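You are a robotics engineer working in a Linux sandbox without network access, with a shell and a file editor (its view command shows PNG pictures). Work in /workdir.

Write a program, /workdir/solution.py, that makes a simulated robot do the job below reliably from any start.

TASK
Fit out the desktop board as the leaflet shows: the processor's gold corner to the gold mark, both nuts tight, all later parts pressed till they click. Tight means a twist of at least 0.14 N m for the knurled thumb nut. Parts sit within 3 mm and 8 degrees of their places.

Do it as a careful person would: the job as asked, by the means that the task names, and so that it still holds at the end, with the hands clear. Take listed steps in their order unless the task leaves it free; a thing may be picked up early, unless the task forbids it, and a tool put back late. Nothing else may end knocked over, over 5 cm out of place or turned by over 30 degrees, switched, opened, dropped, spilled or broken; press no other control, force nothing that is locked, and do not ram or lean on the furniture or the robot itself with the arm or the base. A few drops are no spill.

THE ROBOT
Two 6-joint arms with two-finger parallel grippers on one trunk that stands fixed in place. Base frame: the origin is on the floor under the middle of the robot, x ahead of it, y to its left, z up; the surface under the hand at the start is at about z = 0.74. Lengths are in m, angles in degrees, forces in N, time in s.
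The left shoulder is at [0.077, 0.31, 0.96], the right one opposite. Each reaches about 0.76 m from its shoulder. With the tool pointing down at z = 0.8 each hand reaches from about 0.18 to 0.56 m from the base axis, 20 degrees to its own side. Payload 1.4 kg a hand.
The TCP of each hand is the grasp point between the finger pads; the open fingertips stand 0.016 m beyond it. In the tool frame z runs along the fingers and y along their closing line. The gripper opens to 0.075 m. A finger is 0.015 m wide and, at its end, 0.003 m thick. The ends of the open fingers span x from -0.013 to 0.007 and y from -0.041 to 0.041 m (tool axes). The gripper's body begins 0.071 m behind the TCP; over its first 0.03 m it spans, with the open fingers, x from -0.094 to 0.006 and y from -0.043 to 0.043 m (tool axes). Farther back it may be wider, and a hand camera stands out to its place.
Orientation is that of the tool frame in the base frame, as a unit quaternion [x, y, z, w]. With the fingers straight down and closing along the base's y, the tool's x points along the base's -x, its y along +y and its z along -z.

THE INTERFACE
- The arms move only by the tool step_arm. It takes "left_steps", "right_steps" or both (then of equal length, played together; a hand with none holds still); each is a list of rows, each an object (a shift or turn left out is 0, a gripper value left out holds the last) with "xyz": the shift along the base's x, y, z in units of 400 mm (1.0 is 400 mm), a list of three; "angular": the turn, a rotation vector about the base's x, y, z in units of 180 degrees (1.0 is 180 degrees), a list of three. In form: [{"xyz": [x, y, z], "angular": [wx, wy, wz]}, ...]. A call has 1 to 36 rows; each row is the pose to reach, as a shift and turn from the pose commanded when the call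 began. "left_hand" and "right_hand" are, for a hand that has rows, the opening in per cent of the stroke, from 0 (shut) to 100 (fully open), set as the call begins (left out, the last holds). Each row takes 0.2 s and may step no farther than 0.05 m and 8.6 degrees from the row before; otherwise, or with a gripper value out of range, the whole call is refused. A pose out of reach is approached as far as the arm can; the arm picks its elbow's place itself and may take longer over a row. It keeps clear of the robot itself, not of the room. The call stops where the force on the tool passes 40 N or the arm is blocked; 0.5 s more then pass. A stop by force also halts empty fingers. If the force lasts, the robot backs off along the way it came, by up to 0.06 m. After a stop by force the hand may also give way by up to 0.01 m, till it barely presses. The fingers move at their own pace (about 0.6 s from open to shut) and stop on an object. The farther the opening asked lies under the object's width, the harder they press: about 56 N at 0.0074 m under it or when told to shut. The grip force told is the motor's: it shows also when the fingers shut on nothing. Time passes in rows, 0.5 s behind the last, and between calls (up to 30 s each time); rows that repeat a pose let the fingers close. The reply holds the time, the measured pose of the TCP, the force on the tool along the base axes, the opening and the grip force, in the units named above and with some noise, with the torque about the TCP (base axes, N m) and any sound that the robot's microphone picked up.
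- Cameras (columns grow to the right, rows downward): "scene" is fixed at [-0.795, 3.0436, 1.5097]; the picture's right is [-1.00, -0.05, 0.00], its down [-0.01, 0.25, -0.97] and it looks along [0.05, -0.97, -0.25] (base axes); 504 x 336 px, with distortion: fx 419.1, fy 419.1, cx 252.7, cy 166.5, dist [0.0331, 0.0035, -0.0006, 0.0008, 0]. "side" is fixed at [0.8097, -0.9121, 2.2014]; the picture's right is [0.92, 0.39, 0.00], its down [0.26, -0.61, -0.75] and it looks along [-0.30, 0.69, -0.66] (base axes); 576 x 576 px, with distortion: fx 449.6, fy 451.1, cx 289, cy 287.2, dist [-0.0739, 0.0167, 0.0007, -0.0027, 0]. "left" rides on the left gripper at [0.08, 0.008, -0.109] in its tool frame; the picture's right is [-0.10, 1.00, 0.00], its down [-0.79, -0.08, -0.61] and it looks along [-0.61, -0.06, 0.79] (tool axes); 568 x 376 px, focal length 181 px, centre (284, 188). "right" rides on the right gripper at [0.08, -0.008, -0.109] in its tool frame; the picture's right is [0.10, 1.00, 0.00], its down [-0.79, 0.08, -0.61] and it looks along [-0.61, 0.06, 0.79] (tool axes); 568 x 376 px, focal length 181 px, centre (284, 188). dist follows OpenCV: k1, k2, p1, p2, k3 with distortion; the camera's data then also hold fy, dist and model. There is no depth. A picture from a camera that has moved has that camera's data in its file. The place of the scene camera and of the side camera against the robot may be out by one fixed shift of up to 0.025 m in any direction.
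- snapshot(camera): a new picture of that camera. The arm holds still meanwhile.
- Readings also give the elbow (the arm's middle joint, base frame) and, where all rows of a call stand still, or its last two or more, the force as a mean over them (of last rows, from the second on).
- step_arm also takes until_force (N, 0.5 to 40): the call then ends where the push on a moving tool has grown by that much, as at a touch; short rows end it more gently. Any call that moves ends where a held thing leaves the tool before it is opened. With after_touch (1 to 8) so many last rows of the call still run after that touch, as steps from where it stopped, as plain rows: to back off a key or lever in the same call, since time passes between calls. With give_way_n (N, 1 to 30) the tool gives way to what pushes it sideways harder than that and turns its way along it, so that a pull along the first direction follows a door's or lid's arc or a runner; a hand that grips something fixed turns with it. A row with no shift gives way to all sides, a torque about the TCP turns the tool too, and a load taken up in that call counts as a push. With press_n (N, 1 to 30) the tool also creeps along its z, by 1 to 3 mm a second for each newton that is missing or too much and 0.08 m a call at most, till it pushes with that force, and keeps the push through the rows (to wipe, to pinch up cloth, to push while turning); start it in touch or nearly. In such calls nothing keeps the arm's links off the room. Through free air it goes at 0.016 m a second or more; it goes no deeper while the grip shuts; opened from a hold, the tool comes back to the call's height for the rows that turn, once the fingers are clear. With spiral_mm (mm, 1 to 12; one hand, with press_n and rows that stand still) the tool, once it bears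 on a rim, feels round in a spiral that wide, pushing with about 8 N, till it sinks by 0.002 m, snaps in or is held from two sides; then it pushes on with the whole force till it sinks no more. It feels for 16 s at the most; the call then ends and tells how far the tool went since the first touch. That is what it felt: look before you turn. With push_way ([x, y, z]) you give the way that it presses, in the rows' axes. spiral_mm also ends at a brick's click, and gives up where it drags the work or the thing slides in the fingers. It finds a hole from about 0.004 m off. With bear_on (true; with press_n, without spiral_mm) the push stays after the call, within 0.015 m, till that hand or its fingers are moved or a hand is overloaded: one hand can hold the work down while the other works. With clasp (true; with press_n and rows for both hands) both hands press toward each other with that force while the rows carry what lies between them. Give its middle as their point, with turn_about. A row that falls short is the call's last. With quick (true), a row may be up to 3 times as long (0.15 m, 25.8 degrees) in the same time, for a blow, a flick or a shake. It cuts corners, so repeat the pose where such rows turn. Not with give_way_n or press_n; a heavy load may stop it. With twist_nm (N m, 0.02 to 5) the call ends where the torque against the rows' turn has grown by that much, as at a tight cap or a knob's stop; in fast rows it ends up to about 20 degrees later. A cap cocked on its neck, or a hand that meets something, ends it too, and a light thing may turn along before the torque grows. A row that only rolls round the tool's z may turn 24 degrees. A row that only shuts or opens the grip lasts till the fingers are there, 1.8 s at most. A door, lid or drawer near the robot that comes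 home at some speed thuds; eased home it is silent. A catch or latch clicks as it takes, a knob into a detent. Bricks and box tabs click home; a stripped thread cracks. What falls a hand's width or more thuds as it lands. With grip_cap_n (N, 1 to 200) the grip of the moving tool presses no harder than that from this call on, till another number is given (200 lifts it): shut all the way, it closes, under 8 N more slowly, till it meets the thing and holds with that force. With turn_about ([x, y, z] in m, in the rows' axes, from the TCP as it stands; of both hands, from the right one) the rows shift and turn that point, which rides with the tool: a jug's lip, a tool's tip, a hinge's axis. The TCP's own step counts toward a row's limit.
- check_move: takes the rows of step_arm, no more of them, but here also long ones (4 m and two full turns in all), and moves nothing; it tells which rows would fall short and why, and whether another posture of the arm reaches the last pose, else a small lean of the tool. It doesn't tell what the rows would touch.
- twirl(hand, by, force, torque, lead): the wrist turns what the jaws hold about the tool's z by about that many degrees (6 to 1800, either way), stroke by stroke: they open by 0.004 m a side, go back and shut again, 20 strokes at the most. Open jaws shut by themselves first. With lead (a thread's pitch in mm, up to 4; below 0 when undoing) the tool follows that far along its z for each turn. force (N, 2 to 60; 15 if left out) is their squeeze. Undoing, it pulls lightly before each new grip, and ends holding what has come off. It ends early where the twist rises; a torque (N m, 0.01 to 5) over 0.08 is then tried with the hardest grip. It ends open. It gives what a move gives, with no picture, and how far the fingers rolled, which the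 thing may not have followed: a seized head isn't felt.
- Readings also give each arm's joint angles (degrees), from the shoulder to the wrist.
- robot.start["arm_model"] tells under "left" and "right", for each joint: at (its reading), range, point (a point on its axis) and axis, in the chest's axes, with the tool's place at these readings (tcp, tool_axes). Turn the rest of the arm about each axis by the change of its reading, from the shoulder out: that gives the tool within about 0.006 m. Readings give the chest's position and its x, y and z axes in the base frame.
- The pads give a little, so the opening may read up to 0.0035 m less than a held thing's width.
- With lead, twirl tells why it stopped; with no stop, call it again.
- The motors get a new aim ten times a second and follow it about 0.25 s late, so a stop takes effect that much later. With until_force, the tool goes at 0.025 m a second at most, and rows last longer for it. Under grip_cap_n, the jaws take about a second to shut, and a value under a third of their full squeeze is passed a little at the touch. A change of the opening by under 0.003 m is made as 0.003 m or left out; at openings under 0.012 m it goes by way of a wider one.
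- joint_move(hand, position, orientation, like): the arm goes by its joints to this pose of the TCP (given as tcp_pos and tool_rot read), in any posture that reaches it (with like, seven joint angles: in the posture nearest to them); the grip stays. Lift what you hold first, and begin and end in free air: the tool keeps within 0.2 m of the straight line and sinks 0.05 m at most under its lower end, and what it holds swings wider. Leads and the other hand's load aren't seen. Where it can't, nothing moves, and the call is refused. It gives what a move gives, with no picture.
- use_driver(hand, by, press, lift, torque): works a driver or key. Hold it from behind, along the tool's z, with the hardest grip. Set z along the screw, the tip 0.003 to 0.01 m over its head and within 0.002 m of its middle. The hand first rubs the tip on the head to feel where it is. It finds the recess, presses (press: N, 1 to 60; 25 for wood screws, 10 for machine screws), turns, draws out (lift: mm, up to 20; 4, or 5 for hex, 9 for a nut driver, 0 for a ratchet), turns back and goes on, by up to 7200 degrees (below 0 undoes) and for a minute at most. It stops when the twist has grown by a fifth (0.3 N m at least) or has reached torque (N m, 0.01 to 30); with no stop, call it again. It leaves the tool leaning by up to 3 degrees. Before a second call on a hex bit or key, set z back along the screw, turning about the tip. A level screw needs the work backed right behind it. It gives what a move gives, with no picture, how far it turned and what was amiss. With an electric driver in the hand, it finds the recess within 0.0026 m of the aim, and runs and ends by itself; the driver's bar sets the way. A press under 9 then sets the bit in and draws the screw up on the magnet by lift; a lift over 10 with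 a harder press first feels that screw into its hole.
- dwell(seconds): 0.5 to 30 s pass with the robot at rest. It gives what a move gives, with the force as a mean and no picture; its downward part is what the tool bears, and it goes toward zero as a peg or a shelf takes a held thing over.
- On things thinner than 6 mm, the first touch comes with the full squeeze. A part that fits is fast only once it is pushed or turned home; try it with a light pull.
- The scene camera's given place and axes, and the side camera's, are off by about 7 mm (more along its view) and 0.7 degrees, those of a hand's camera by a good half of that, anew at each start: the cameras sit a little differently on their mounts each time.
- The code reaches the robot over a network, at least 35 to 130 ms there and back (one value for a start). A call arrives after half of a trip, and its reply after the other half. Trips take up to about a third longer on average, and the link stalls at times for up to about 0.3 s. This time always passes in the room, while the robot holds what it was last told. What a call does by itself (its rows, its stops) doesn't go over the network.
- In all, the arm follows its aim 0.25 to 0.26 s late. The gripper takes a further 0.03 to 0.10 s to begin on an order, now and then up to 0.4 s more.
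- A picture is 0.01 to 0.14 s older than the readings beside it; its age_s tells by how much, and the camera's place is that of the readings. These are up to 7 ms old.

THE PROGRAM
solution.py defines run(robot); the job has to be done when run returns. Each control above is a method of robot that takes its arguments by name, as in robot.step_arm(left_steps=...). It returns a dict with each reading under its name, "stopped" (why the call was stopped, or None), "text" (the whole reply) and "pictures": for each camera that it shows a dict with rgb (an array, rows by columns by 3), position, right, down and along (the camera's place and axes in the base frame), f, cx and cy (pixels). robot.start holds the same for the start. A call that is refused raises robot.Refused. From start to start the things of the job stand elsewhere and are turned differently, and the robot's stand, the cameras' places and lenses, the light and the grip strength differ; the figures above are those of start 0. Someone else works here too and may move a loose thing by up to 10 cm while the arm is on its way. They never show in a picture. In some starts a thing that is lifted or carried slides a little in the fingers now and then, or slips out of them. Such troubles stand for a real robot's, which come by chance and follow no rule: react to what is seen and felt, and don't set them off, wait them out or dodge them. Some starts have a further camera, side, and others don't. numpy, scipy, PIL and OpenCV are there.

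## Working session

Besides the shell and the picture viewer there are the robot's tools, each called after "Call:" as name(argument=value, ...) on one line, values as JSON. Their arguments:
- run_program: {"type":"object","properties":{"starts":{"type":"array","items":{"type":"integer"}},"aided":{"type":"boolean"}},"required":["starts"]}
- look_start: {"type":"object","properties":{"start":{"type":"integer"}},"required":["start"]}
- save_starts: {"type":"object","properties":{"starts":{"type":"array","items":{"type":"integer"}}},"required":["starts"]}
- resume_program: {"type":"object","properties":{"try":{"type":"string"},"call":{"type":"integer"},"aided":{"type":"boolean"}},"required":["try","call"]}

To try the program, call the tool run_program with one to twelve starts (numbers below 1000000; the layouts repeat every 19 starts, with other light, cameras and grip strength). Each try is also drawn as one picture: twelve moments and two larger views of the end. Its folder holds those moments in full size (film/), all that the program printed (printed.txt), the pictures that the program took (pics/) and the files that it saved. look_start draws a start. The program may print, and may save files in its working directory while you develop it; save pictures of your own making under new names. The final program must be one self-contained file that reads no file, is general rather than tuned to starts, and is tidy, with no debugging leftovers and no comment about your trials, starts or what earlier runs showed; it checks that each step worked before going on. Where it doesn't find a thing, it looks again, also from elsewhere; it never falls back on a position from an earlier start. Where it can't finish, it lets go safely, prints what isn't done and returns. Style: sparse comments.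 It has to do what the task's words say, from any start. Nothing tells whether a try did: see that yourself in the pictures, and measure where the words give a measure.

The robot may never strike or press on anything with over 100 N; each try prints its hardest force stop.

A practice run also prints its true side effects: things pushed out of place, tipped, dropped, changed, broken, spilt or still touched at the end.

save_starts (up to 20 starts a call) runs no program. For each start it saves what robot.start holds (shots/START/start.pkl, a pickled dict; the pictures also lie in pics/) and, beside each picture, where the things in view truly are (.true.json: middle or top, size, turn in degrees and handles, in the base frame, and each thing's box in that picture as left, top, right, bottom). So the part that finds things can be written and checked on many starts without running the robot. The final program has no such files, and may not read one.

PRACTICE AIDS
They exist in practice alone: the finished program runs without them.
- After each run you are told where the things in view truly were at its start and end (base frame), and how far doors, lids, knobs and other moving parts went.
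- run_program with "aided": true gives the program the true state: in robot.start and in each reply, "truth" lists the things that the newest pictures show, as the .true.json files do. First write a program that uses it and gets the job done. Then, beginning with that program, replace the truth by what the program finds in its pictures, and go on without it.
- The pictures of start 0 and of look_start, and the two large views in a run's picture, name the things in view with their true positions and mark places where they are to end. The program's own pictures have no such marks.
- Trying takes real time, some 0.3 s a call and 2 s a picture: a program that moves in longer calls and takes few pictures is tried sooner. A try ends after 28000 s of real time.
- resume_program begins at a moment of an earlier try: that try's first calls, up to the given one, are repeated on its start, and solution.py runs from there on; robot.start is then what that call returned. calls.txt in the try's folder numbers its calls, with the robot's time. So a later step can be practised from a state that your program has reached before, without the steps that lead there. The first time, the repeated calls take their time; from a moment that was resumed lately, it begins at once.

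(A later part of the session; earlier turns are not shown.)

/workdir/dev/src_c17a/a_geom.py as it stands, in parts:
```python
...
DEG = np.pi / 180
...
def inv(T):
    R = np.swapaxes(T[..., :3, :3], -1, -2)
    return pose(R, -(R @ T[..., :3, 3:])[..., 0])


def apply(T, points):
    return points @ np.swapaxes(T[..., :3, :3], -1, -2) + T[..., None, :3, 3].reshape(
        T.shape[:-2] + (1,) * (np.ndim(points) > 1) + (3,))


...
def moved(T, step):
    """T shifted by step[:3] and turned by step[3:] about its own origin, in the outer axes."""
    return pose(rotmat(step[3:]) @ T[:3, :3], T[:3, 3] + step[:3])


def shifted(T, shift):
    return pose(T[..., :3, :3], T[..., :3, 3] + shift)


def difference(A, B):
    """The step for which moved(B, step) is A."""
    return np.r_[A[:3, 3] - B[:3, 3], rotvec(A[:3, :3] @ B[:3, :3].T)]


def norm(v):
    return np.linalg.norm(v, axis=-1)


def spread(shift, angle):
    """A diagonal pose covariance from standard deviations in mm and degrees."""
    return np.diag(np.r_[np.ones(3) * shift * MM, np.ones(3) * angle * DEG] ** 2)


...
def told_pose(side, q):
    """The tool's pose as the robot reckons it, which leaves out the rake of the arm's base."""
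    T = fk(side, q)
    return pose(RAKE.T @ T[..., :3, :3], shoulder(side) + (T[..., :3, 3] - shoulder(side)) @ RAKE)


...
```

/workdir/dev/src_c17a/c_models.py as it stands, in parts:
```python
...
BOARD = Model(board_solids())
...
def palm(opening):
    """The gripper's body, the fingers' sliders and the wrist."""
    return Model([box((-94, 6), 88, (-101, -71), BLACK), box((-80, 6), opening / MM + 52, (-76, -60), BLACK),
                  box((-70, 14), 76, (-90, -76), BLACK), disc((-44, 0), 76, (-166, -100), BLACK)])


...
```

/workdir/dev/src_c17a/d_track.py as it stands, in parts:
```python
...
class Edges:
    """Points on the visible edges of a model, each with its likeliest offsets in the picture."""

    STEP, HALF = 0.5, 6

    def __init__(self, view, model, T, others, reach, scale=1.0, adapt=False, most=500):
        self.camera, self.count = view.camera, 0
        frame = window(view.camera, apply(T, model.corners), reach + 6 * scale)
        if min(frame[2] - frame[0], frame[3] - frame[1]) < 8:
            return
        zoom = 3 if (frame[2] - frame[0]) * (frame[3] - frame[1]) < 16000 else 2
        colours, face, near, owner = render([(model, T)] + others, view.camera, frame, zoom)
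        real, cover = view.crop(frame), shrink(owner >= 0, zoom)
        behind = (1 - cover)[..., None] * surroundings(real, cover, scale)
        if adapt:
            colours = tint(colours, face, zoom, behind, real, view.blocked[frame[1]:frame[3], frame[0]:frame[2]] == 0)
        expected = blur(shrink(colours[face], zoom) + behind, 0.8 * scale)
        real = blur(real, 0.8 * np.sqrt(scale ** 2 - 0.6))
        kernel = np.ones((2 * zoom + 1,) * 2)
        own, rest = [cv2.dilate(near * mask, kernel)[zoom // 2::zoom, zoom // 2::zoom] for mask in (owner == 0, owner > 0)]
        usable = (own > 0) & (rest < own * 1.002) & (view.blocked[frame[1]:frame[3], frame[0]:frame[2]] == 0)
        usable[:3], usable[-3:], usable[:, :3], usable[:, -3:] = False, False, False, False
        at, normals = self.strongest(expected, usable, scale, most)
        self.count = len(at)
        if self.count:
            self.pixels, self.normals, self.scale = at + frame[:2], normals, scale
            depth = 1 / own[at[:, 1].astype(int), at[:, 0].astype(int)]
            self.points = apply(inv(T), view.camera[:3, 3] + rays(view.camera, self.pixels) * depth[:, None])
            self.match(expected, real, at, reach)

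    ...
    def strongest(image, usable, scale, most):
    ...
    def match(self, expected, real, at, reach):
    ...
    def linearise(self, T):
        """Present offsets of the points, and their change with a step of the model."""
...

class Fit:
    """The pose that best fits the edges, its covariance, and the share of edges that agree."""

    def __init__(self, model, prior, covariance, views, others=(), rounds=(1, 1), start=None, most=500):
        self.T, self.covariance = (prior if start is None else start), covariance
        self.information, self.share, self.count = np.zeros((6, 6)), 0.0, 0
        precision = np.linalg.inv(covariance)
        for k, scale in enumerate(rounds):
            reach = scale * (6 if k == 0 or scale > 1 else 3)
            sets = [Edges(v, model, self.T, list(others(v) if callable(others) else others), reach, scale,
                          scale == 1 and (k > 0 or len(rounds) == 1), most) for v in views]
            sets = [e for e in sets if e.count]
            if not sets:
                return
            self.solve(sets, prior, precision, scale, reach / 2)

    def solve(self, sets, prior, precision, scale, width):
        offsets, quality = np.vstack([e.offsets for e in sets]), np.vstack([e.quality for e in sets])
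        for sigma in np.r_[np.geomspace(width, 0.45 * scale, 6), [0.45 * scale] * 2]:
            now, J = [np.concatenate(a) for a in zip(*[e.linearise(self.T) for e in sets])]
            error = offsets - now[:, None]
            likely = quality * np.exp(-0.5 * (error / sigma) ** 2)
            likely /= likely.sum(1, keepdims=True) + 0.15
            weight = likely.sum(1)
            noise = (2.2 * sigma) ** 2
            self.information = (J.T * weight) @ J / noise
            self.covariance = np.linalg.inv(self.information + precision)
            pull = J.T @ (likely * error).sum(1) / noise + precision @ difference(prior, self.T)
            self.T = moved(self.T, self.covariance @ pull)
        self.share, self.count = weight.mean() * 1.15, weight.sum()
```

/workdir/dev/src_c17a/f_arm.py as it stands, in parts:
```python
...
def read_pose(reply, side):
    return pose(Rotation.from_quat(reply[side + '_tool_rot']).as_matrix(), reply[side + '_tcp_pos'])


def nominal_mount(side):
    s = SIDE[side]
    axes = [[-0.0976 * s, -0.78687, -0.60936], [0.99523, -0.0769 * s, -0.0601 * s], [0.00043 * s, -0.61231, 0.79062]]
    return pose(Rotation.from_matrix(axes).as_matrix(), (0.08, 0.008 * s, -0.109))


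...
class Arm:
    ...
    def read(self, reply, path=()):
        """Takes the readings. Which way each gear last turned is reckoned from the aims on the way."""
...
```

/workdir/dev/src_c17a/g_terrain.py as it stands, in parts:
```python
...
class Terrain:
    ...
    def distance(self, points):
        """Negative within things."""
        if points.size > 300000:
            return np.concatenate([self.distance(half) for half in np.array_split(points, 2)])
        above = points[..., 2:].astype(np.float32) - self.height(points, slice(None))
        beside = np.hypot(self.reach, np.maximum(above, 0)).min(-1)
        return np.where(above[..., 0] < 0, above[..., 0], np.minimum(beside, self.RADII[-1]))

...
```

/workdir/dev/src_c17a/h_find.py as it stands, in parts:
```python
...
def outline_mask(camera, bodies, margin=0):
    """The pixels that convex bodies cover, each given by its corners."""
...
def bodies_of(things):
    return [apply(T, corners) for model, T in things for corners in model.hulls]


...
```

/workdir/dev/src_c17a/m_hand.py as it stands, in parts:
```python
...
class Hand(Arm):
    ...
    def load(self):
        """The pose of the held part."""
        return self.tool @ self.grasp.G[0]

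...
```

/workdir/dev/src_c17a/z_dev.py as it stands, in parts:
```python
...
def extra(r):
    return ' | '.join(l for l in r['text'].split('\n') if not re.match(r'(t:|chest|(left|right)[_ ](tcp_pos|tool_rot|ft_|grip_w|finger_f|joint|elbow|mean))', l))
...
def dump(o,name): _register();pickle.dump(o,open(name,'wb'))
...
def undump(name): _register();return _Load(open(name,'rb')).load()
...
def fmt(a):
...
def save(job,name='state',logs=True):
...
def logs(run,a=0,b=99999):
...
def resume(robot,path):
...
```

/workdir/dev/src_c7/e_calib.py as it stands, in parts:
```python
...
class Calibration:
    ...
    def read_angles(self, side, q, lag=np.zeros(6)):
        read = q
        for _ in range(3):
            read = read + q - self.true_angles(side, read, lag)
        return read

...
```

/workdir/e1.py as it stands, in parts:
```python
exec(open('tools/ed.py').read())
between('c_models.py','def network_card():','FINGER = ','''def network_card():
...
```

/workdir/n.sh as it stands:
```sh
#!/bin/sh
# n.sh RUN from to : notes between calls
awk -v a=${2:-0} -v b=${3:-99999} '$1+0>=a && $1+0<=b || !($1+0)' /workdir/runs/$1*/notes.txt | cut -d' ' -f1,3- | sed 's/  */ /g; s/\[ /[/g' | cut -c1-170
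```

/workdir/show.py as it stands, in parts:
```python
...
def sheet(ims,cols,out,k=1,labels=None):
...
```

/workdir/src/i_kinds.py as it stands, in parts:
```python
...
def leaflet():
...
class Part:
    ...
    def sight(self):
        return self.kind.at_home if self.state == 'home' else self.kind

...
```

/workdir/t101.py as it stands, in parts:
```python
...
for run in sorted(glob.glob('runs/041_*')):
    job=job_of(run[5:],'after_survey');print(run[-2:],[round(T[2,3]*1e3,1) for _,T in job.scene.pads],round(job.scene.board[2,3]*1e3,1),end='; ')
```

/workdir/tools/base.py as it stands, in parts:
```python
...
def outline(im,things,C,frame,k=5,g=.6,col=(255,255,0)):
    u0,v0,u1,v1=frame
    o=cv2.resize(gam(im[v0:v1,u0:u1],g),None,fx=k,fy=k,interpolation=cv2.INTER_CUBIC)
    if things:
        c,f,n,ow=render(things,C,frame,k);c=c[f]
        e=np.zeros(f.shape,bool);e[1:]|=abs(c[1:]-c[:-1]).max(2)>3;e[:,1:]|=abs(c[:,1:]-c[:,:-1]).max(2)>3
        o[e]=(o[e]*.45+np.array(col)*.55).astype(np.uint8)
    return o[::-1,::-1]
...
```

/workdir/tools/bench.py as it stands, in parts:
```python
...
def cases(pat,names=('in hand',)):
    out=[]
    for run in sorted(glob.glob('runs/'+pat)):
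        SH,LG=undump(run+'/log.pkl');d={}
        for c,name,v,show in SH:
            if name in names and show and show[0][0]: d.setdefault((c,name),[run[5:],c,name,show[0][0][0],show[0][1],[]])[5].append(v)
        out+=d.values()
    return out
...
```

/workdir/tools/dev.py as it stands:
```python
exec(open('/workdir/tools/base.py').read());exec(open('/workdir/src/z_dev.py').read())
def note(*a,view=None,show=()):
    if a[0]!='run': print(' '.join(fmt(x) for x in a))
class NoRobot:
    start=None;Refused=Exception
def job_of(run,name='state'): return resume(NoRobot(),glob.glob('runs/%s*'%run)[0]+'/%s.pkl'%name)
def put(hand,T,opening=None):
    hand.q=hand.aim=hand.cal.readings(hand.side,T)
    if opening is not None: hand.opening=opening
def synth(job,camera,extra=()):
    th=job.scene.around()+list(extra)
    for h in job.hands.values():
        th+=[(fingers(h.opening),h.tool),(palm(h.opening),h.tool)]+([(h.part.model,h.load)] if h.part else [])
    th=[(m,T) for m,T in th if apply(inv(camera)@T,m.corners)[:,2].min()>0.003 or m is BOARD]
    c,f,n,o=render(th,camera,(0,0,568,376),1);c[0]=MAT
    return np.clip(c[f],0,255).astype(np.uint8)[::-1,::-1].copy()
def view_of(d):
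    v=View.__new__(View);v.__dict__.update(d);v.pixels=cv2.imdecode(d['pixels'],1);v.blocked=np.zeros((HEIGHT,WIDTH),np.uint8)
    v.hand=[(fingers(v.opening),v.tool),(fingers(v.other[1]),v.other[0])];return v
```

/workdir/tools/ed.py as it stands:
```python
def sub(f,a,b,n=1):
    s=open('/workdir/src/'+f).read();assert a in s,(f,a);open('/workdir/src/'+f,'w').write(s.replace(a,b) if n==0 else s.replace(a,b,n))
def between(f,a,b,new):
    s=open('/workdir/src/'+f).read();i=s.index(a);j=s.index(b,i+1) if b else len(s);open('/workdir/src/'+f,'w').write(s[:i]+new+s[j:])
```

```bash
cd /workdir; ./n.sh 041_start57 148 166 | grep -v "in hand" | cut -c1-130 | uniq | tail -22; cat > t104.py <<'E'
exec(open('/workdir/tools/dev.py').read())
run=sys.argv[1];job=job_of(run,'after_square_heat_sink');S=logs(run)[0];ims=[]
for n in map(int,sys.argv[2:]):
    c,name,d,show=[s for s in S if s[0]==n][0];v=view_of(d);sc=job.scene
    oth=v.hand+[(p.model,p.T) for p in sc.parts if p.state=='seated' and p.kind.name=='processor']
    f=Fit(BOARD,sc.board,4*v.doubt+spread(.5,.1),[v],oth,(2,1,1));g=Fit(BOARD,sc.board,4*v.doubt+spread(.5,.1),[v],oth,(4,3,2,1,1))
    print(n,np.sqrt(np.diag(v.doubt))*[1e3,1e3,1e3,57,57,57],f.share,fmt(difference(f.T,sc.board)),g.share,fmt(difference(g.T,sc.board)))
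    ims+=[outline(v.pixels,[(BOARD,T)],v.camera,(0,0,568,250),2) for T in(sc.board,f.T)]
sheet(ims,2,'v/a.png',1)
E
python3 t104.py 041_start57 166 179
```

```text
148 shut 34.8mm [36.]mm 56
152 next [0.7] 0.70 False
153 watch at[594 -102 878] z[0.62 0.68 -0.39] y[-0.72 0.28 -0.64]
155 board 0.65 284 [2.3 -4.6 1.7 -0.2 -0.2 -0.3]
155 board 0.67 290 [1.8 -4.3 1.2 -0.1 -0.1 -0.3]
156 board 0.79 343 [0.2 1.1 0. 0. -0.3 -0. ]
157 line up [-0.7 -5.5]mm 0.3mm
158 line up [0.1 0.6]mm 0.8mm
159 board 0.36 158 [1. -2.8 1.8 -0.2 -0.3 -0.4]
160 board 0.79 344 [0.5 1. 0. 0.1 -0.3 -0.1]
160 line up [1.8 -4. ]mm 2.5mm
161 line up [-1.1 4. ]mm 0.7mm
162 line up [-2.5 3.6]mm 0.3mm
163 line up [-1.8 2.2]mm 0.2mm
164 line up [1.1 1.1]mm 7.0mm
165 board 0.65 282 [6.2 -5.2 0.6 -0.2 -0.2 -0.1]
166 board 0.76 329 [0.3 0.9 0.1 0.1 -0.3 -0.1]
166 line up [-5.3 6.3]mm 6.6mm
166 [0.81 0.88 0.71 0.12 0.15 0.13] 0.647103426224367 [ 6.2 -5.2  0.6 -0.2 -0.2 -0.1] 0.6553849884983552 [ 6.1 -5.2  0.7 -0.2 -0.2 -0.1]
179 [0.78 0.87 0.71 0.12 0.15 0.13] 0.290246992339416 [-2.6 -0.8 -3.3  0.2  0.6 -0.2] 0.5508926085900445 [-0.8 -3.5 -8.5 -0.1  0.5 -0.5]
```

View /workdir/v/a.png

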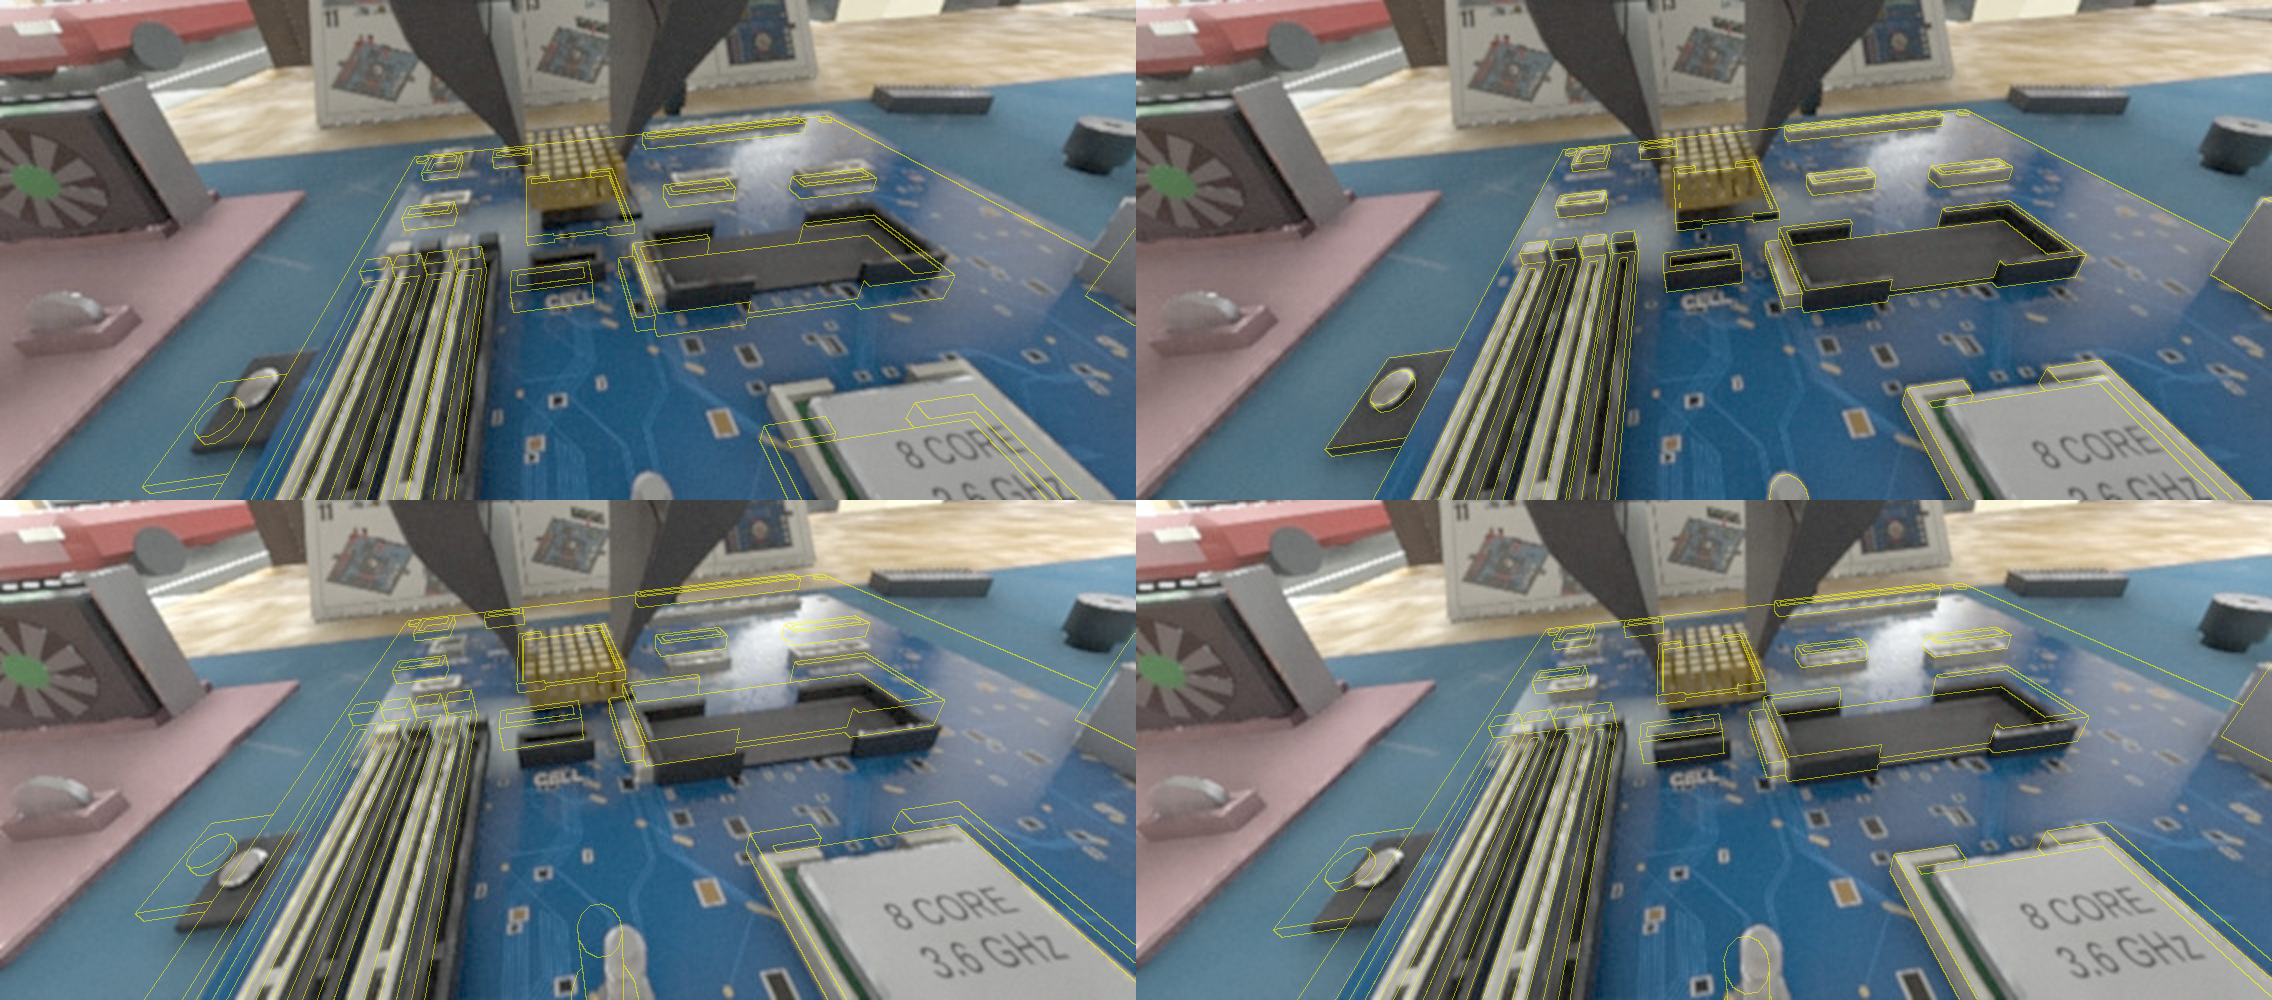

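```bash
cd /workdir; cat > t105.py <<'E'
exec(open('/workdir/tools/dev.py').read())
S,L,R=logs(sys.argv[1]);a,b=int(sys.argv[2]),int(sys.argv[3]);side=sys.argv[4]
for n,name,kw,r in L:
    if a<=n<=b and name!='snapshot':
        q=read_angles(r,side);print(n,(q/DEG).round(1),((r[side+'_tcp_pos']-told_pose(side,q)[:3,3])*1e3).round(1),r[side+'_ft_force'],r[side+'_ft_torque'],extra(r)[:100])
E
python3 t105.py 041_start57 152 178 left; cat src/e_calib.py | sed -n 1,95p | cut -c1-190
```

```text
153 [-24.6  70.  -50.2  40.6   9.  -21.7] [ 0. -0.  0.] [8.0, -4.6, 1.2] [-0.03, 0.06, 0.04] 
154 [-24.6  70.  -50.1  40.5   9.2 -21.7] [ 0. -0.  0.] [6.9, -3.5, 0.9] [0.0, 0.12, 0.03] 
157 [-25.   75.4 -60.7  45.    8.4 -22.1] [ 0. -0. -0.] [9.5, -6.0, 3.4] [0.25, 0.17, -0.04] 
158 [-24.6  76.5 -63.2  46.9   8.7 -21.4] [-0. -0. -0.] [6.6, -3.7, 3.5] [0.2, -0.05, -0.02] 
161 [-24.4  73.  -55.7  43.4   9.9 -21.6] [ 0. -0.  0.] [7.8, -4.2, 3.7] [0.15, 0.13, -0.04] 
162 [-24.4  71.8 -53.3  42.    9.7 -21.7] [ 0. -0. -0.] [-3.5, 0.8, 2.6] [0.15, 0.03, -0.06] 
163 [-24.5  72.4 -54.4  42.5   9.6 -22.1] [-0.  0.  0.] [-13.4, 6.2, 0.2] [0.06, -0.01, -0.05] 
164 [-24.4  73.3 -57.6  43.9   9.4 -22. ] [-0.  0.  0.] [0.6, -0.8, 1.7] [0.15, 0.1, -0.04] 
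167 [-24.8  73.6 -59.1  45.9   9.6 -22. ] [0. 0. 0.] [-12.6, 5.6, -0.8] [0.0, -0.12, 0.08] 
168 [-24.8  76.5 -62.8  46.3  10.  -22.4] [-0. -0.  0.] [4.3, -2.4, 0.0] [0.03, -0.11, 0.1] 
169 [-24.8  75.8 -61.5  46.7   9.9 -22.1] [ 0.  0. -0.] [-6.6, 1.3, 0.2] [0.0, -0.12, 0.04] 
170 [-25.1  75.6 -61.2  45.8  10.5 -22.5] [ 0.  0. -0.] [2.8, -2.0, -0.5] [0.06, 0.05, 0.0] stops so far: 1, the hardest at 40 N | stopped in row 10 (left hand): the force on the tool passed i
171 [-25.1  75.9 -61.5  45.   10.5 -22.5] [-0.  0.  0.] [10.9, -6.1, 0.4] [0.02, 0.16, -0.06] stops so far: 1, the hardest at 40 N
172 [-25.1  75.1 -61.1  44.8  10.5 -22.5] [-0. -0.  0.] [-10.2, 4.7, -1.4] [-0.03, -0.05, 0.0] stops so far: 1, the hardest at 40 N
175 [-25.1  75.8 -60.7  44.8  10.5 -22.4] [ 0. -0.  0.] [4.4, -2.6, 6.0] [0.07, 0.15, 0.09] stops so far: 1, the hardest at 40 N
176 [-25.1  76.6 -62.2  45.   10.3 -22.4] [-0.  0.  0.] [-11.5, 5.9, 5.5] [-0.01, -0.03, 0.01] stops so far: 1, the hardest at 40 N
177 [-25.   74.8 -56.9  43.6   9.9 -22.1] [ 0. -0. -0.] [4.6, -4.1, 12.6] [0.25, 0.02, 0.14] stops so far: 1, the hardest at 40 N

# ---------------------------------------------------------------- calibration of the arms

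def carry(offset):
    """Maps a step about one point to the same motion about a point offset from it."""
    A = np.broadcast_to(np.eye(6), offset.shape[:-1] + (6, 6)).copy()
    A[..., :3, 3:] = np.cross(offset[..., None, :], np.eye(3))
    return A


class Calibration:
    """Joint errors, the arms' bases, the camera mounts and the board's pose, fitted to all sightings so far.

    A joint's error is an offset plus terms in its load, its backlash and its angle."""

    JOINT_MEAN = DEG * np.ravel([[0.03, 0.73, -0.51, -0.3, 0, -0.4], [0, 0.01, 0.18, 0.22, -0.08, -0.03],
                                 [-0.07, -0.06, -0.01, 0.03, -0.06, 0.03], [0.53, -0.04, 0.1, 0.27, -0.76, -0.12],
                                 [-1.14, -0.72, 0.22, -0.29, 0.36, 0], [1.83, 1.33, 0.32, 0.12, 0.87, -0.07]])
    JOINT_SD = DEG * np.ravel([[0.15, 0.2, 0.15, 0.2, 0.2, 0.2], [0.01, 0.01, 0.015, 0.05, 0.1, 0.2], [0.025] * 6,
                               [0.1] * 6, [0.12] * 6, [0.15] * 6])
    # Each row is one cause of error, with its share in the six offsets (degrees) and in the base's place (mm).
    CAUSES = np.array([[0.06, -0.06, 0.24, 2.2, 0, 0, 9.9, -0.8, -0.7], [-0.43, -0.12, 0.06, 0, 1.5, 0, 0, -1.2, 0],
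                       [0, 0, 0.04, 0, 0, 2.2, 0.25, -1, 0.3], [0, 0, 0.3, 0, 0, 0, 1.6, 0, 0.4]])
    BASE_MEAN, BASE_SD = np.array([[0.4, 0.8, 1], [0.7, 1, 0.9]]) * MM
    MOUNT_SD = np.r_[0.003, 0.003, 0.007, np.full(3, 0.3 * DEG)]
    BOARD_SD = np.r_[0.1, 0.1, 0.002, 0.05 * DEG, 0.05 * DEG, 8 * DEG]
    JITTER = DEG * np.array([0.08, 0.03, 0.04, 0.08, 0.08, 0.07])
    SIZE = len(JOINT_SD) + 9

    def __init__(self, mounts):
        self.nominal = dict(mounts, board=pose(p=(0.54, -0.05, BOARD_Z)))
        self.covariance = np.diag(np.r_[np.tile(np.r_[self.JOINT_SD, self.BASE_SD, self.MOUNT_SD], 2), self.BOARD_SD] ** 2)
        for side in SIDE:
            joints, base, _ = self.columns(side)
            causes = np.zeros((len(self.CAUSES), len(self.covariance)))
            causes[:, joints][:, :6], causes[:, base] = self.CAUSES[:, :6] * DEG, self.CAUSES[:, 6:] * MM
            self.covariance += causes.T @ causes
        self.precision = np.linalg.inv(self.covariance)
        self.x = self.prior = np.r_[np.tile(np.r_[self.JOINT_MEAN, self.BASE_MEAN, np.zeros(6)], 2), np.zeros(6)]
        self.sightings = {side: [] for side in SIDE}
        self.fingers = {side: [] for side in SIDE}

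    def columns(self, side):
        end = self.SIZE * (1 + (side == 'right'))
        return slice(end - self.SIZE, end - 9), slice(end - 9, end - 6), slice(end - 6, end)

    @staticmethod
    def terms(side, q, lag):
        swing = q - (0, 0.7, 0, 0.3, 0, 0)
        waves = np.sin(swing), 1 - np.cos(swing), np.sin(2 * swing) - 2 * np.sin(swing)
        return np.hstack([np.diag(t) for t in (np.ones(6), weight_torque(side, q), lag, *waves)])

    @property
    def board(self):
        return moved(self.nominal['board'], self.x[-6:])

    def base(self, side):
        return self.x[self.columns(side)[1]]

    def mount(self, side):
        return self.nominal[side] @ moved(np.eye(4), self.x[self.columns(side)[2]])

    def error(self, side, q, lag=np.zeros(6)):
        return self.terms(side, q, lag) @ self.x[self.columns(side)[0]]

    def tool(self, side, q, lag=np.zeros(6)):
        """Where the tool truly is at these readings."""
        return shifted(fk(side, q + self.error(side, q, lag)), self.base(side))

    def reach(self, side, T):
        """Roughly the readings at which the tool has these poses, and the room to their limits."""
        error = self.error(side, DEG * np.array([0, 45, -20, 40, 0, 0]))
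        q, room = ik(side, shifted(T, -self.base(side)), error)
        return q - error, room

    def readings(self, side, T, lag=np.zeros(6)):
        true = q = ik(side, shifted(T, -self.base(side)))[0]
        for _ in range(3):
            q = true - self.error(side, q, lag)
        return q

    def camera_model(self, side, q, terms):
        """Cameras, and how the board's apparent pose depends on the unknowns and on the joints."""
        joints, base, mount = self.columns(side)
        tools, origins, axes = chain(side, q + terms @ self.x[joints])
        cameras, centre = shifted(tools, self.x[base]) @ self.mount(side), self.board[:3, 3]
        by_joint = np.concatenate([np.cross(axes, centre - self.x[base] - origins), axes], 2).transpose(0, 2, 1)
        axes = np.zeros((len(q), 6, 6))
        axes[:, :3, :3] = axes[:, 3:, 3:] = cameras[:, :3, :3]
        J = np.zeros((len(q), 6, len(self.x)))
        J[..., joints], J[..., mount] = by_joint @ terms, carry(centre - cameras[:, :3, 3]) @ axes
        J[:, :3, base], J[..., -6:] = np.eye(3), -np.eye(6)
        return cameras, J, (by_joint * self.JITTER ** 2) @ by_joint.transpose(0, 2, 1)

    def predict(self, view):
```

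```bash
cd /workdir; cat > t106.py <<'E'
exec(open('/workdir/tools/dev.py').read())
rows=[]
for k,run in enumerate(sorted(glob.glob('runs/041_*'))+sorted(glob.glob('runs/039_*'))):
    L=logs(run[5:])[1];st={};last=None;pushed=False
    for n,name,kw,r in L:
        if name=='snapshot': st[n]=(kw['camera'],last)
        else: last=r
    seen=set();load=False
    for l in open(run+'/notes.txt'):
        m=re.match(r'(\d+) \d+s board ([\d.]+) \d+ \[(.*)\]',l)
        if m and int(m[1]) in st and m[1] not in seen:
            seen.add(m[1]);side,r=st[int(m[1])];q=read_angles(r,side);d=np.array(m[3].split(),float)
            rad=np.array([np.cos(q[0]),np.sin(q[0])])
            rows.append((k,side=='left',int(m[1]),float(m[2]),*q/DEG,d[:2]@rad,d[1]*rad[0]-d[0]*rad[1],d[2],r[side+'_ft_force'][2],r[side+'_finger_force']))
rows=np.array(rows,float);np.save('v/boardres.npy',rows)
ok=rows[(rows[:,3]>.6)&(rows[:,13]<5)]
for a,b in zip((-70,-55,-50,-45,-40,-30,-15,0,20),(-55,-50,-45,-40,-30,-15,0,20,70)):
    x=ok[(ok[:,6]>a)&(ok[:,6]<=b)];print(a,b,len(x),'med',np.median(x[:,10:13],0),'sd',x[:,10:13].std(0),'p98',np.percentile(abs(x[:,10:13]),98,axis=0))
x=rows[(rows[:,0]==0)&(rows[:,1]==1)&(rows[:,2]<240)&(rows[:,3]>.6)&(rows[:,6]<-30)];print(x[:,[2,3,5,6,7,10,11,12,13]].round(1))
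E
python3 t106.py
```

```text
-70 -55 80 med [1.44 1.13 1.  ] sd [1.66 1.74 1.29] p98 [6.05 3.55 3.04]
-55 -50 99 med [0.26 1.24 0.2 ] sd [1.37 1.93 0.94] p98 [4.01 3.32 1.91]
-50 -45 103 med [ 0.5   0.29 -0.1 ] sd [1.23 1.57 0.83] p98 [3.3  3.47 2.18]
-45 -40 368 med [0.58 0.42 0.1 ] sd [1.15 1.5  0.92] p98 [3.07 3.56 2.27]
-40 -30 785 med [ 0.34  0.05 -0.1 ] sd [1.   1.58 1.06] p98 [3.24 3.99 3.  ]
-30 -15 972 med [ 0.48  0.52 -0.1 ] sd [0.92 1.65 1.  ] p98 [3.25 4.43 2.4 ]
-15 0 693 med [ 0.47  0.9  -0.3 ] sd [1.6  2.36 1.75] p98 [5.99 7.33 6.4 ]
0 20 748 med [ 0.21  0.35 -0.2 ] sd [1.42 2.66 1.27] p98 [4.15 7.1  3.81]
20 70 1013 med [0.66 0.05 0.1 ] sd [1.44 2.22 1.88] p98 [3.71 5.95 5.  ]
[[ 62.    0.8  60.1 -36.3  51.8   1.8  -0.9  -0.1   2.6]
 [ 65.    0.8  61.  -35.1  27.7  -1.3   1.   -2.   14.2]
 [ 71.    0.9  62.1 -33.3  26.9  -0.1   5.5  -1.    2.7]
 [ 74.    0.8  61.6 -33.7  25.9  -1.1   2.2   2.   -2. ]
 [122.    0.7  74.9 -56.7  24.6   2.4   0.    1.3  -1. ]
 [125.    0.6  75.2 -55.5  23.8   3.5   0.6   2.3  -1.5]
 [155.    0.6  70.  -50.1  40.5   4.   -3.2   1.7   0.9]
 [165.    0.6  73.3 -57.6  43.9   7.8  -2.2   0.6   1.7]
 [197.    0.7  69.9 -50.   40.1   3.3  -1.8   0.8   0.8]
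 [202.    0.7  70.  -49.3  37.2   2.6  -2.1  -0.6   2.5]
 [218.    0.6  70.  -48.2  36.1   1.8  -3.4  -0.2   2.4]
 [222.    0.7  68.3 -52.5  41.4   3.   -5.3   0.5  -2. ]]
```

```bash
cd /workdir; ls runs/041_start57/pics | head -4; ls runs/041_start57/pics | wc -l; cat > t107.py <<'E'
exec(open('/workdir/tools/dev.py').read())
B=np.load('v/boardres.npy');out=[]
for k,run in enumerate(sorted(glob.glob('runs/041_*'))):
    L=logs(run[5:])[1];last=None;J=sorted(f for f in glob.glob(run+'/pics/*.json') if 'true' not in f and not f.split('/')[-1].startswith('000'));i=0
    for n,name,kw,r in L:
        if name!='snapshot': last=r;continue
        if i>=len(J): break
        j=json.load(open(J[i]));side=kw['camera'];assert side in J[i],(J[i],n);i+=1
        C=read_pose(last,side)@nominal_mount(side);d=(np.array(j['position'])-C[:3,3])*1e3
        b=B[(B[:,0]==k)&(B[:,2]==n)]
        out.append((k,n,*d,*(b[0,[3,10,11,12,13]] if len(b) else [0]*5)))
o=np.array(out);print(j);print(len(o),np.percentile(norm(o[:,2:5]),[10,50,80,90,95,99,100]))
print(o[np.argsort(-norm(o[:,2:5]))[:12]].round(1));print(o[(o[:,0]==0)&(o[:,1]>154)&(o[:,1]<180)].round(1))
E
python3 t107.py
```

```text
000_left.json
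000_left.png
000_right.json
000_right.png
484
{'position': [0.573, 0.1992, 1.027], 'right': [0.8862, -0.1658, 0.4327], 'down': [-0.4607, -0.4144, 0.7849], 'along': [0.0491, -0.8948, -0.4436], 'f': 181.0, 'cx': 284.0, 'cy': 188.0, 'age_s': 0.046}
2412 [0.54 0.94 1.19 1.3  1.4  1.65 4.16]
[[  4.  596.   -4.1  -0.8  -0.1   0.    0.    0.    0.    0. ]
 [  0.   78.    0.   -0.9   3.3   0.    0.    0.    0.    0. ]
 [  0.  178.    1.   -1.4   2.9   0.4  -2.8  -1.3  -5.9  12.6]
 [  2.  118.    0.7  -0.9   2.    0.    0.    0.    0.    0. ]
 [ 11.  368.    0.7   0.5   1.9   0.    0.    0.    0.    0. ]
 [  6.  358.   -0.   -0.3   1.9   0.    0.    0.    0.    0. ]
 [  2.  340.    1.6   0.8  -0.7   0.8   0.3  -0.6   0.2   2.1]
 [  2.   45.    1.6  -0.5  -0.9   0.8  -0.1   2.2   0.2   2.8]
 [  2.  569.    1.4   0.5  -1.1   0.8   3.2  -0.6   0.4   2.3]
 [  2.  408.    1.7   0.6  -0.5   0.8   2.4  -0.4   2.   -1.8]
 [  2.  343.    1.5   0.6  -0.7   0.8   0.3  -0.8   0.3   0.8]
 [  2.  394.    1.3   1.1  -0.4   0.8   0.7  -0.1   0.3   0.9]]
[[  0.  155.   -0.9  -0.2   0.7   0.6   4.   -3.2   1.7   0.9]
 [  0.  156.   -0.2  -1.2  -0.9   0.8   0.5   1.    0.    3.6]
 [  0.  159.   -0.7  -0.    0.3   0.4   2.1  -2.1   1.8   3.5]
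 [  0.  160.   -0.4  -1.2  -0.6   0.8   0.7   0.8   0.    3.7]
 [  0.  165.   -0.6  -0.6   0.7   0.6   7.8  -2.2   0.6   1.7]
 [  0.  166.   -0.5  -0.9  -0.8   0.8   0.5   0.8   0.1   3.4]
 [  0.  173.   -0.3  -0.5   1.    0.4   2.9  -2.6   2.6  -1.4]
 [  0.  174.   -0.1  -1.3  -0.4   0.8   0.7   0.6   0.5   0.6]
 [  0.  178.    1.   -1.4   2.9   0.4  -2.8  -1.3  -5.9  12.6]
 [  0.  179.   -0.   -1.3  -0.4   0.8   0.9   0.4   0.3   1.1]]
```

```bash
cd /workdir; python3 - <<'E'
exec(open('tools/ed.py').read())
sub('d_track.py',"    STEP, HALF = 0.5, 6\n","    STEP, HALF, NEAREST = 0.5, 6, 0.085\n")
sub('d_track.py',"usable = (own > 0) & (rest","usable = (own > 0) & (own < 1 / self.NEAREST) & (rest")
between('d_track.py',"class Fit:","        self.share, self.count = weight.mean()",'''class Fit:
    """The pose that best fits the edges, its covariance, and the share of edges that agree.

    slack: the share by which a thing's apparent size may deceive about its distance."""

    def __init__(self, model, prior, covariance, views, others=(), rounds=(1, 1), start=None, slack=0.0):
        self.T, self.covariance = (prior if start is None else start), covariance
        self.information, self.share, self.count = np.zeros((6, 6)), 0.0, 0
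        for k, scale in enumerate(rounds):
            reach = scale * (6 if k == 0 or scale > 1 else 3)
            sets = [Edges(v, model, self.T, list(others(v) if callable(others) else others), reach, scale,
                          scale == 1 and (k > 0 or len(rounds) == 1)) for v in views]
            sets = [e for e in sets if e.count]
            if not sets:
                return
            self.solve(sets, prior, block_diag(np.linalg.inv(covariance), np.eye(len(sets))), scale, reach / 2, slack)

    def solve(self, sets, prior, precision, scale, width, slack):
        offsets, quality = np.vstack([e.offsets for e in sets]), np.vstack([e.quality for e in sets])
        sights, depths = [slack * (apply(self.T, e.points.mean(0)) - e.camera[:3, 3]) for e in sets], np.zeros(len(sets))
        for sigma in np.r_[np.geomspace(width, 0.45 * scale, 6), [0.45 * scale] * 2]:
            now, slopes = zip(*[e.linearise(shifted(self.T, depth * sight)) for e, depth, sight in zip(sets, depths, sights)])
            J = np.c_[np.vstack(slopes), block_diag(*[J[:, :3] @ sight[:, None] for J, sight in zip(slopes, sights)])]
            error = offsets - np.concatenate(now)[:, None]
            likely = quality * np.exp(-0.5 * (error / sigma) ** 2)
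            likely /= likely.sum(1, keepdims=True) + 0.15
            weight = likely.sum(1)
            noise = (2.2 * sigma) ** 2
            information = (J.T * weight) @ J / noise
            covariance = np.linalg.inv(information + precision)
            step = covariance @ (J.T @ (likely * error).sum(1) / noise + precision @ np.r_[difference(prior, self.T), -depths])
            self.T, depths = moved(self.T, step[:6]), depths + step[6:]
        self.information, self.covariance = information[:6, :6], covariance[:6, :6]
''')
sub('d_track.py',"adapt=False, most=500):","adapt=False):")
sub('d_track.py',"self.strongest(expected, usable, scale, most)","self.strongest(expected, usable, scale, 500)")
E
cat tools/ed.py; head -14 src/a_geom.py; grep -n "most=" src/*.py | grep -v "def " ; tail -5 src/d_track.py
```

```text
def sub(f,a,b,n=1):
    s=open('/workdir/src/'+f).read();assert a in s,(f,a);open('/workdir/src/'+f,'w').write(s.replace(a,b) if n==0 else s.replace(a,b,n))
def between(f,a,b,new):
    s=open('/workdir/src/'+f).read();i=s.index(a);j=s.index(b,i+1) if b else len(s);open('/workdir/src/'+f,'w').write(s[:i]+new+s[j:])
"""Fits out the desktop board with two arms, guided by the two hand cameras."""
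import itertools
import re

import cv2
import numpy as np
from scipy.optimize import linprog
from scipy.spatial.transform import Rotation

MM = 1e-3
DEG = np.pi / 180
SIDE = {'left': 1, 'right': -1}
OTHER = {'left': 'right', 'right': 'left'}
X, Y, Z = np.eye(3)
            step = covariance @ (J.T @ (likely * error).sum(1) / noise + precision @ np.r_[difference(prior, self.T), -depths])
            self.T, depths = moved(self.T, step[:6]), depths + step[6:]
        self.information, self.covariance = information[:6, :6], covariance[:6, :6]
        self.share, self.count = weight.mean() * 1.15, weight.sum()
```

```bash
cd /workdir; sed -i 's/^from scipy.optimize import linprog/from scipy.linalg import block_diag\nfrom scipy.optimize import linprog/' src/a_geom.py; cat > t108.py <<'E'
exec(open('/workdir/tools/dev.py').read())
def note(*a,**k): pass
B=np.load('v/boardres.npy');cases=[];rng=np.random.default_rng(0)
for k,run in enumerate(sorted(glob.glob('runs/041_*'))+sorted(glob.glob('runs/039_*'))):
    bad=B[(B[:,0]==k)&(B[:,3]<.58)];
    if not len(bad): continue
    S=logs(run[5:])[0];job=job_of(run[5:],'after_survey');got=[]
    marks=[(int(l.split()[0]),l.split('=====')[1].strip()) for l in open(run+'/notes.txt') if '=====' in l]
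    for n in bad[:,2].astype(int):
        s=[x for x in S if x[0]==n and x[1]=='in hand']
        if s:
            nm=[m for c,m in marks if c<n][-1]
            st=[m for c,m in marks if c<n][:-1]
            got.append((run[5:],n,nm,s[0],st))
    for g in [got[i] for i in rng.permutation(len(got))[:5]]:
        f=glob.glob('runs/%s/after_%s.pkl'%(g[0],g[4][-1][:-2].replace(' ','_')+g[4][-1][-1].replace('0',''))) if g[4] else []
        sc=(resume(NoRobot(),f[0]) if f else job).scene
        cases.append((g[0],g[1],g[2],g[3][2],g[3][3],sc.board,sc.things()))
print(len(cases),(B[:,3]<.58).sum(),len(B));dump(cases,'v/badboards.pkl')
E
python3 t108.py; cat > t109.py <<'E'
exec(open('/workdir/tools/dev.py').read())
K={k.name:k for s in leaflet() for k in s};R=[]
for run,n,nm,d,show,board,things in undump('v/badboards.pkl'):
    v=view_of(d);v.blocked=outline_mask(v.camera,bodies_of([(palm(v.opening),v.tool)]),3);oth=v.hand+things+[(K[m[0]].model,T) for m,T in show];r=[]
    for near,cov,rounds in ((.001,4*v.doubt+spread(.5,.1),(2,1,1)),(.085,4*v.doubt+spread(.5,.1),(2,1,1)),(.085,4*v.doubt+spread(4,.4),(2,1,1)),(.085,4*v.doubt+spread(4,.4),(4,3,2,1,1))):
        Edges.NEAREST=near;f=Fit(BOARD,board,cov,[v],oth,rounds);r+=[f.share]
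    R.append(r)
    if r[-1]<.58 or r[1]<.55: print(run[:3],run[-2:],n,nm[:6],'h%d'%(v.camera[2,3]*1e3-754),np.round(r,2),int(f.count),fmt(difference(f.T,board)))
print(np.mean(R,0),(np.array(R)>.55).mean(0))
E
time python3 t109.py
```

```text
24 977 6358
041 64 418 clock  h74 [0.13 0.15 0.14 0.14] 61 [-0.3 -0.2  2.3  0.5  0.  -0.7]
039 59 1418 buzzer h62 [0.44 0.5  0.55 0.6 ] 261 [-1.5 -0.4 -4.1  0.1  0.3 -0.1]
039 59 1413 buzzer h69 [0.59 0.57 0.57 0.44] 191 [ 4.4 -0.3 -0.6 -1.1 -0.7  0.5]
039 59 1148 memory h139 [0.59 0.59 0.59 0.56] 242 [ 0.2  1.4 -2.3  0.2  0.1  0. ]
039 69 1062 clock  h168 [0.33 0.33 0.31 0.34] 147 [-4.5 -5.1 -1.7  0.   1.  -0.2]
039 69 1043 clock  h168 [0.31 0.31 0.31 0.32] 138 [-3.8 -4.9 -3.4 -0.3  0.5 -0.4]
039 69 1005 clock  h168 [0.33 0.33 0.29 0.32] 139 [-3.9 -5.1 -3.6  0.2  0.1 -0.3]
039 69 967 clock  h167 [0.3  0.3  0.3  0.33] 143 [-3.6 -5.1 -2.5 -0.2  0.5 -0.5]
039 69 986 clock  h167 [0.3  0.3  0.32 0.35] 153 [-3.9 -5.8 -2.1  0.3  0.8 -0.3]
[0.57 0.57 0.58 0.58] [0.71 0.71 0.71 0.71]
real	0m32.173s
user	0m32.327s
sys	0m0.898s
```

```bash
cd /workdir; python3 - <<'E'
import re
s=open('t108.py').read()
s=s.replace("s=[x for x in S if x[0]==n and x[1]=='in hand']","sd='left' if bad[bad[:,2]==n][0,1] else 'right';s=[x for x in S if x[0] in(n,n+1) and x[1]=='in hand' and x[2]['side']==sd]").replace("B[:,3]<.58","B[:,3]<.52").replace("[:5]","[:6]")
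open('t108.py','w').write(s)
E
python3 t108.py; sed -i 's/if r\[-1\]<.58 or r\[1\]<.55: print/if max(r[1:])<.52: print/' t109.py; time python3 t109.py
```

```text
86 817 6358
041 59 681 drive  h39 [0.22 0.38 0.38 0.42] 181 [ 1.3 -8.7 -2.9 -0.7 -1.3  0.1]
041 64 411 clock  h73 [0.16 0.12 0.17 0.14] 60 [ 1.4  2.1  1.5  0.3  0.  -0.1]
041 64 414 clock  h73 [0.12 0.15 0.14 0.12] 53 [-0.2  0.8  1.7  0.2 -0.2 -0.4]
041 64 417 clock  h74 [0.13 0.15 0.14 0.14] 61 [-0.3 -0.2  2.3  0.5  0.  -0.7]
041 73 545 drive  h32 [0.19 0.41 0.52 0.52] 224 [ 2.4 -9.4 -3.8 -0.8 -0.9  0.5]
039 57 1127 drive  h27 [0.26 0.37 0.37 0.4 ] 174 [ 1.  -6.1 -3.3 -0.3 -0.6  0.1]
039 59 1228 securi h57 [0.18 0.29 0.3  0.28] 119 [-0.5 -0.6 -1.2 -0.5 -0.6  0. ]
039 64 875 long h h90 [0.44 0.45 0.43 0.45] 196 [ 1.6  0.2  0.6  0.1  0.  -0.1]
039 64 921 long h h95 [0.45 0.45 0.44 0.45] 194 [ 1.6  0.2  0.7  0.1  0.1 -0.2]
039 64 1009 long h h87 [0.36 0.25 0.4  0.37] 161 [ 0.6  3.5  1.2  1.  -1.3  0.1]
039 64 998 long h h99 [0.48 0.47 0.35 0.42] 182 [ 2.  -0.   1.1  0.2  0.3 -0.1]
039 64 933 long h h92 [0.46 0.48 0.46 0.35] 151 [ 1.1  0.3  2.7 -0.8 -1.7  0.4]
039 66 1235 securi h62 [0.49 0.28 0.27 0.27] 117 [-1.2 -2.6  4.  -0.9 -0.1  1. ]
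039 66 1232 securi h68 [0.41 0.29 0.33 0.36] 158 [-2.8 -1.1  3.2 -1.  -1.   0.1]
039 66 1251 securi h68 [0.43 0.35 0.34 0.33] 141 [-0.9 -0.6  6.3 -0.9  0.9  0.1]
039 66 1256 securi h59 [0.23 0.26 0.26 0.28] 120 [-7.6  3.1  0.2 -0.8  0.5  0.7]
039 69 1090 clock  h172 [0.34 0.34 0.36 0.33] 141 [-1.  -2.7  2.6 -0.1  0.5 -0.4]
039 69 1106 clock  h168 [0.3  0.3  0.33 0.34] 148 [-3.8 -4.6 -2.2  0.1  0.6 -0.6]
039 69 966 clock  h167 [0.3  0.3  0.3  0.33] 143 [-3.6 -5.1 -2.5 -0.2  0.5 -0.5]
039 69 931 clock  h170 [0.38 0.38 0.4  0.4 ] 173 [-0.8 -2.9  2.1 -0.2  0.4 -0.3]
039 69 1061 clock  h168 [0.33 0.33 0.31 0.34] 147 [-4.5 -5.1 -1.7  0.   1.  -0.2]
039 69 1004 clock  h168 [0.33 0.33 0.29 0.32] 139 [-3.9 -5.1 -3.6  0.2  0.1 -0.3]
039 71 1207 buzzer h62 [0.46 0.42 0.43 0.43] 188 [ 1.  -0.5 -3.6 -0.   0.  -1.3]
039 71 1299 buzzer h55 [0.49 0.36 0.39 0.37] 159 [ 4.  -0.2 -1.2 -1.7  0.3 -0.6]
039 71 1319 buzzer h65 [0.46 0.41 0.44 0.47] 204 [ 7.7  0.3 -2.   0.1 -0.3 -0.4]
039 71 1199 buzzer h74 [0.5  0.5  0.51 0.48] 209 [ 2.5 -0.2 -1.  -1.5 -0.7 -0. ]
039 73 1288 drive  h26 [0.41 0.33 0.45 0.43] 184 [ 1.2 -9.7  2.1 -0.2 -1.4  0.5]
039 73 1308 drive  h22 [0.49 0.35 0.41 0.42] 184 [  1.3 -12.1  -0.1  -0.7  -1.5  -0.4]
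039 73 1368 drive  h18 [0.34 0.31 0.38 0.36] 155 [ 4.8 -7.9 -4.9 -0.7 -1.9  0.4]
039 73 338 cooler h55 [0.18 0.43 0.45 0.45] 197 [-0.1 -4.3 -1.2 -0.4 -1.2  0. ]
039 73 308 cooler h48 [0.19 0.35 0.45 0.45] 196 [ 0.2 -6.7 -2.8 -1.3 -0.   0.2]
[0.4  0.48 0.5  0.51] [0.01 0.37 0.37 0.41]
real	2m34.734s
user	2m35.901s
sys	0m4.371s
```

```bash
cd /workdir; cat > t110.py <<'E'
exec(open('/workdir/tools/dev.py').read())
K={k.name:k for s in leaflet() for k in s};ims=[];lab=[]
for run,n,nm,d,show,board,things in undump('v/badboards.pkl'):
    if '%s:%d'%(run[-2:],n) not in sys.argv: continue
    v=view_of(d);v.blocked=outline_mask(v.camera,bodies_of([(palm(v.opening),v.tool)]),3);oth=v.hand+things+[(K[m[0]].model,T) for m,T in show]
    f=Fit(BOARD,board,4*v.doubt+spread(4,.4),[v],oth,(4,3,2,1,1));e=Edges(v,BOARD,f.T,oth,3,1,True);im=cv2.resize(v.pixels,None,fx=1.5,fy=1.5)
    for p,o,q in zip(e.pixels,e.offsets,e.quality): cv2.circle(im,tuple((p*1.5).round().astype(int)),1,(0,255,0) if (q*(abs(o)<.8)).max()>.3 else (255,0,0),-1)
    ims.append(np.ascontiguousarray(im[::-1,::-1][150:]));lab.append('%s %d %.2f'%(run,n,f.share))
sheet(ims,2,'v/a.png',1,lab)
E
python3 t110.py 64:414 69:966 64:875 66:1232 71:1299 73:1308 73:338 59:681
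```

```text
(no output)
```

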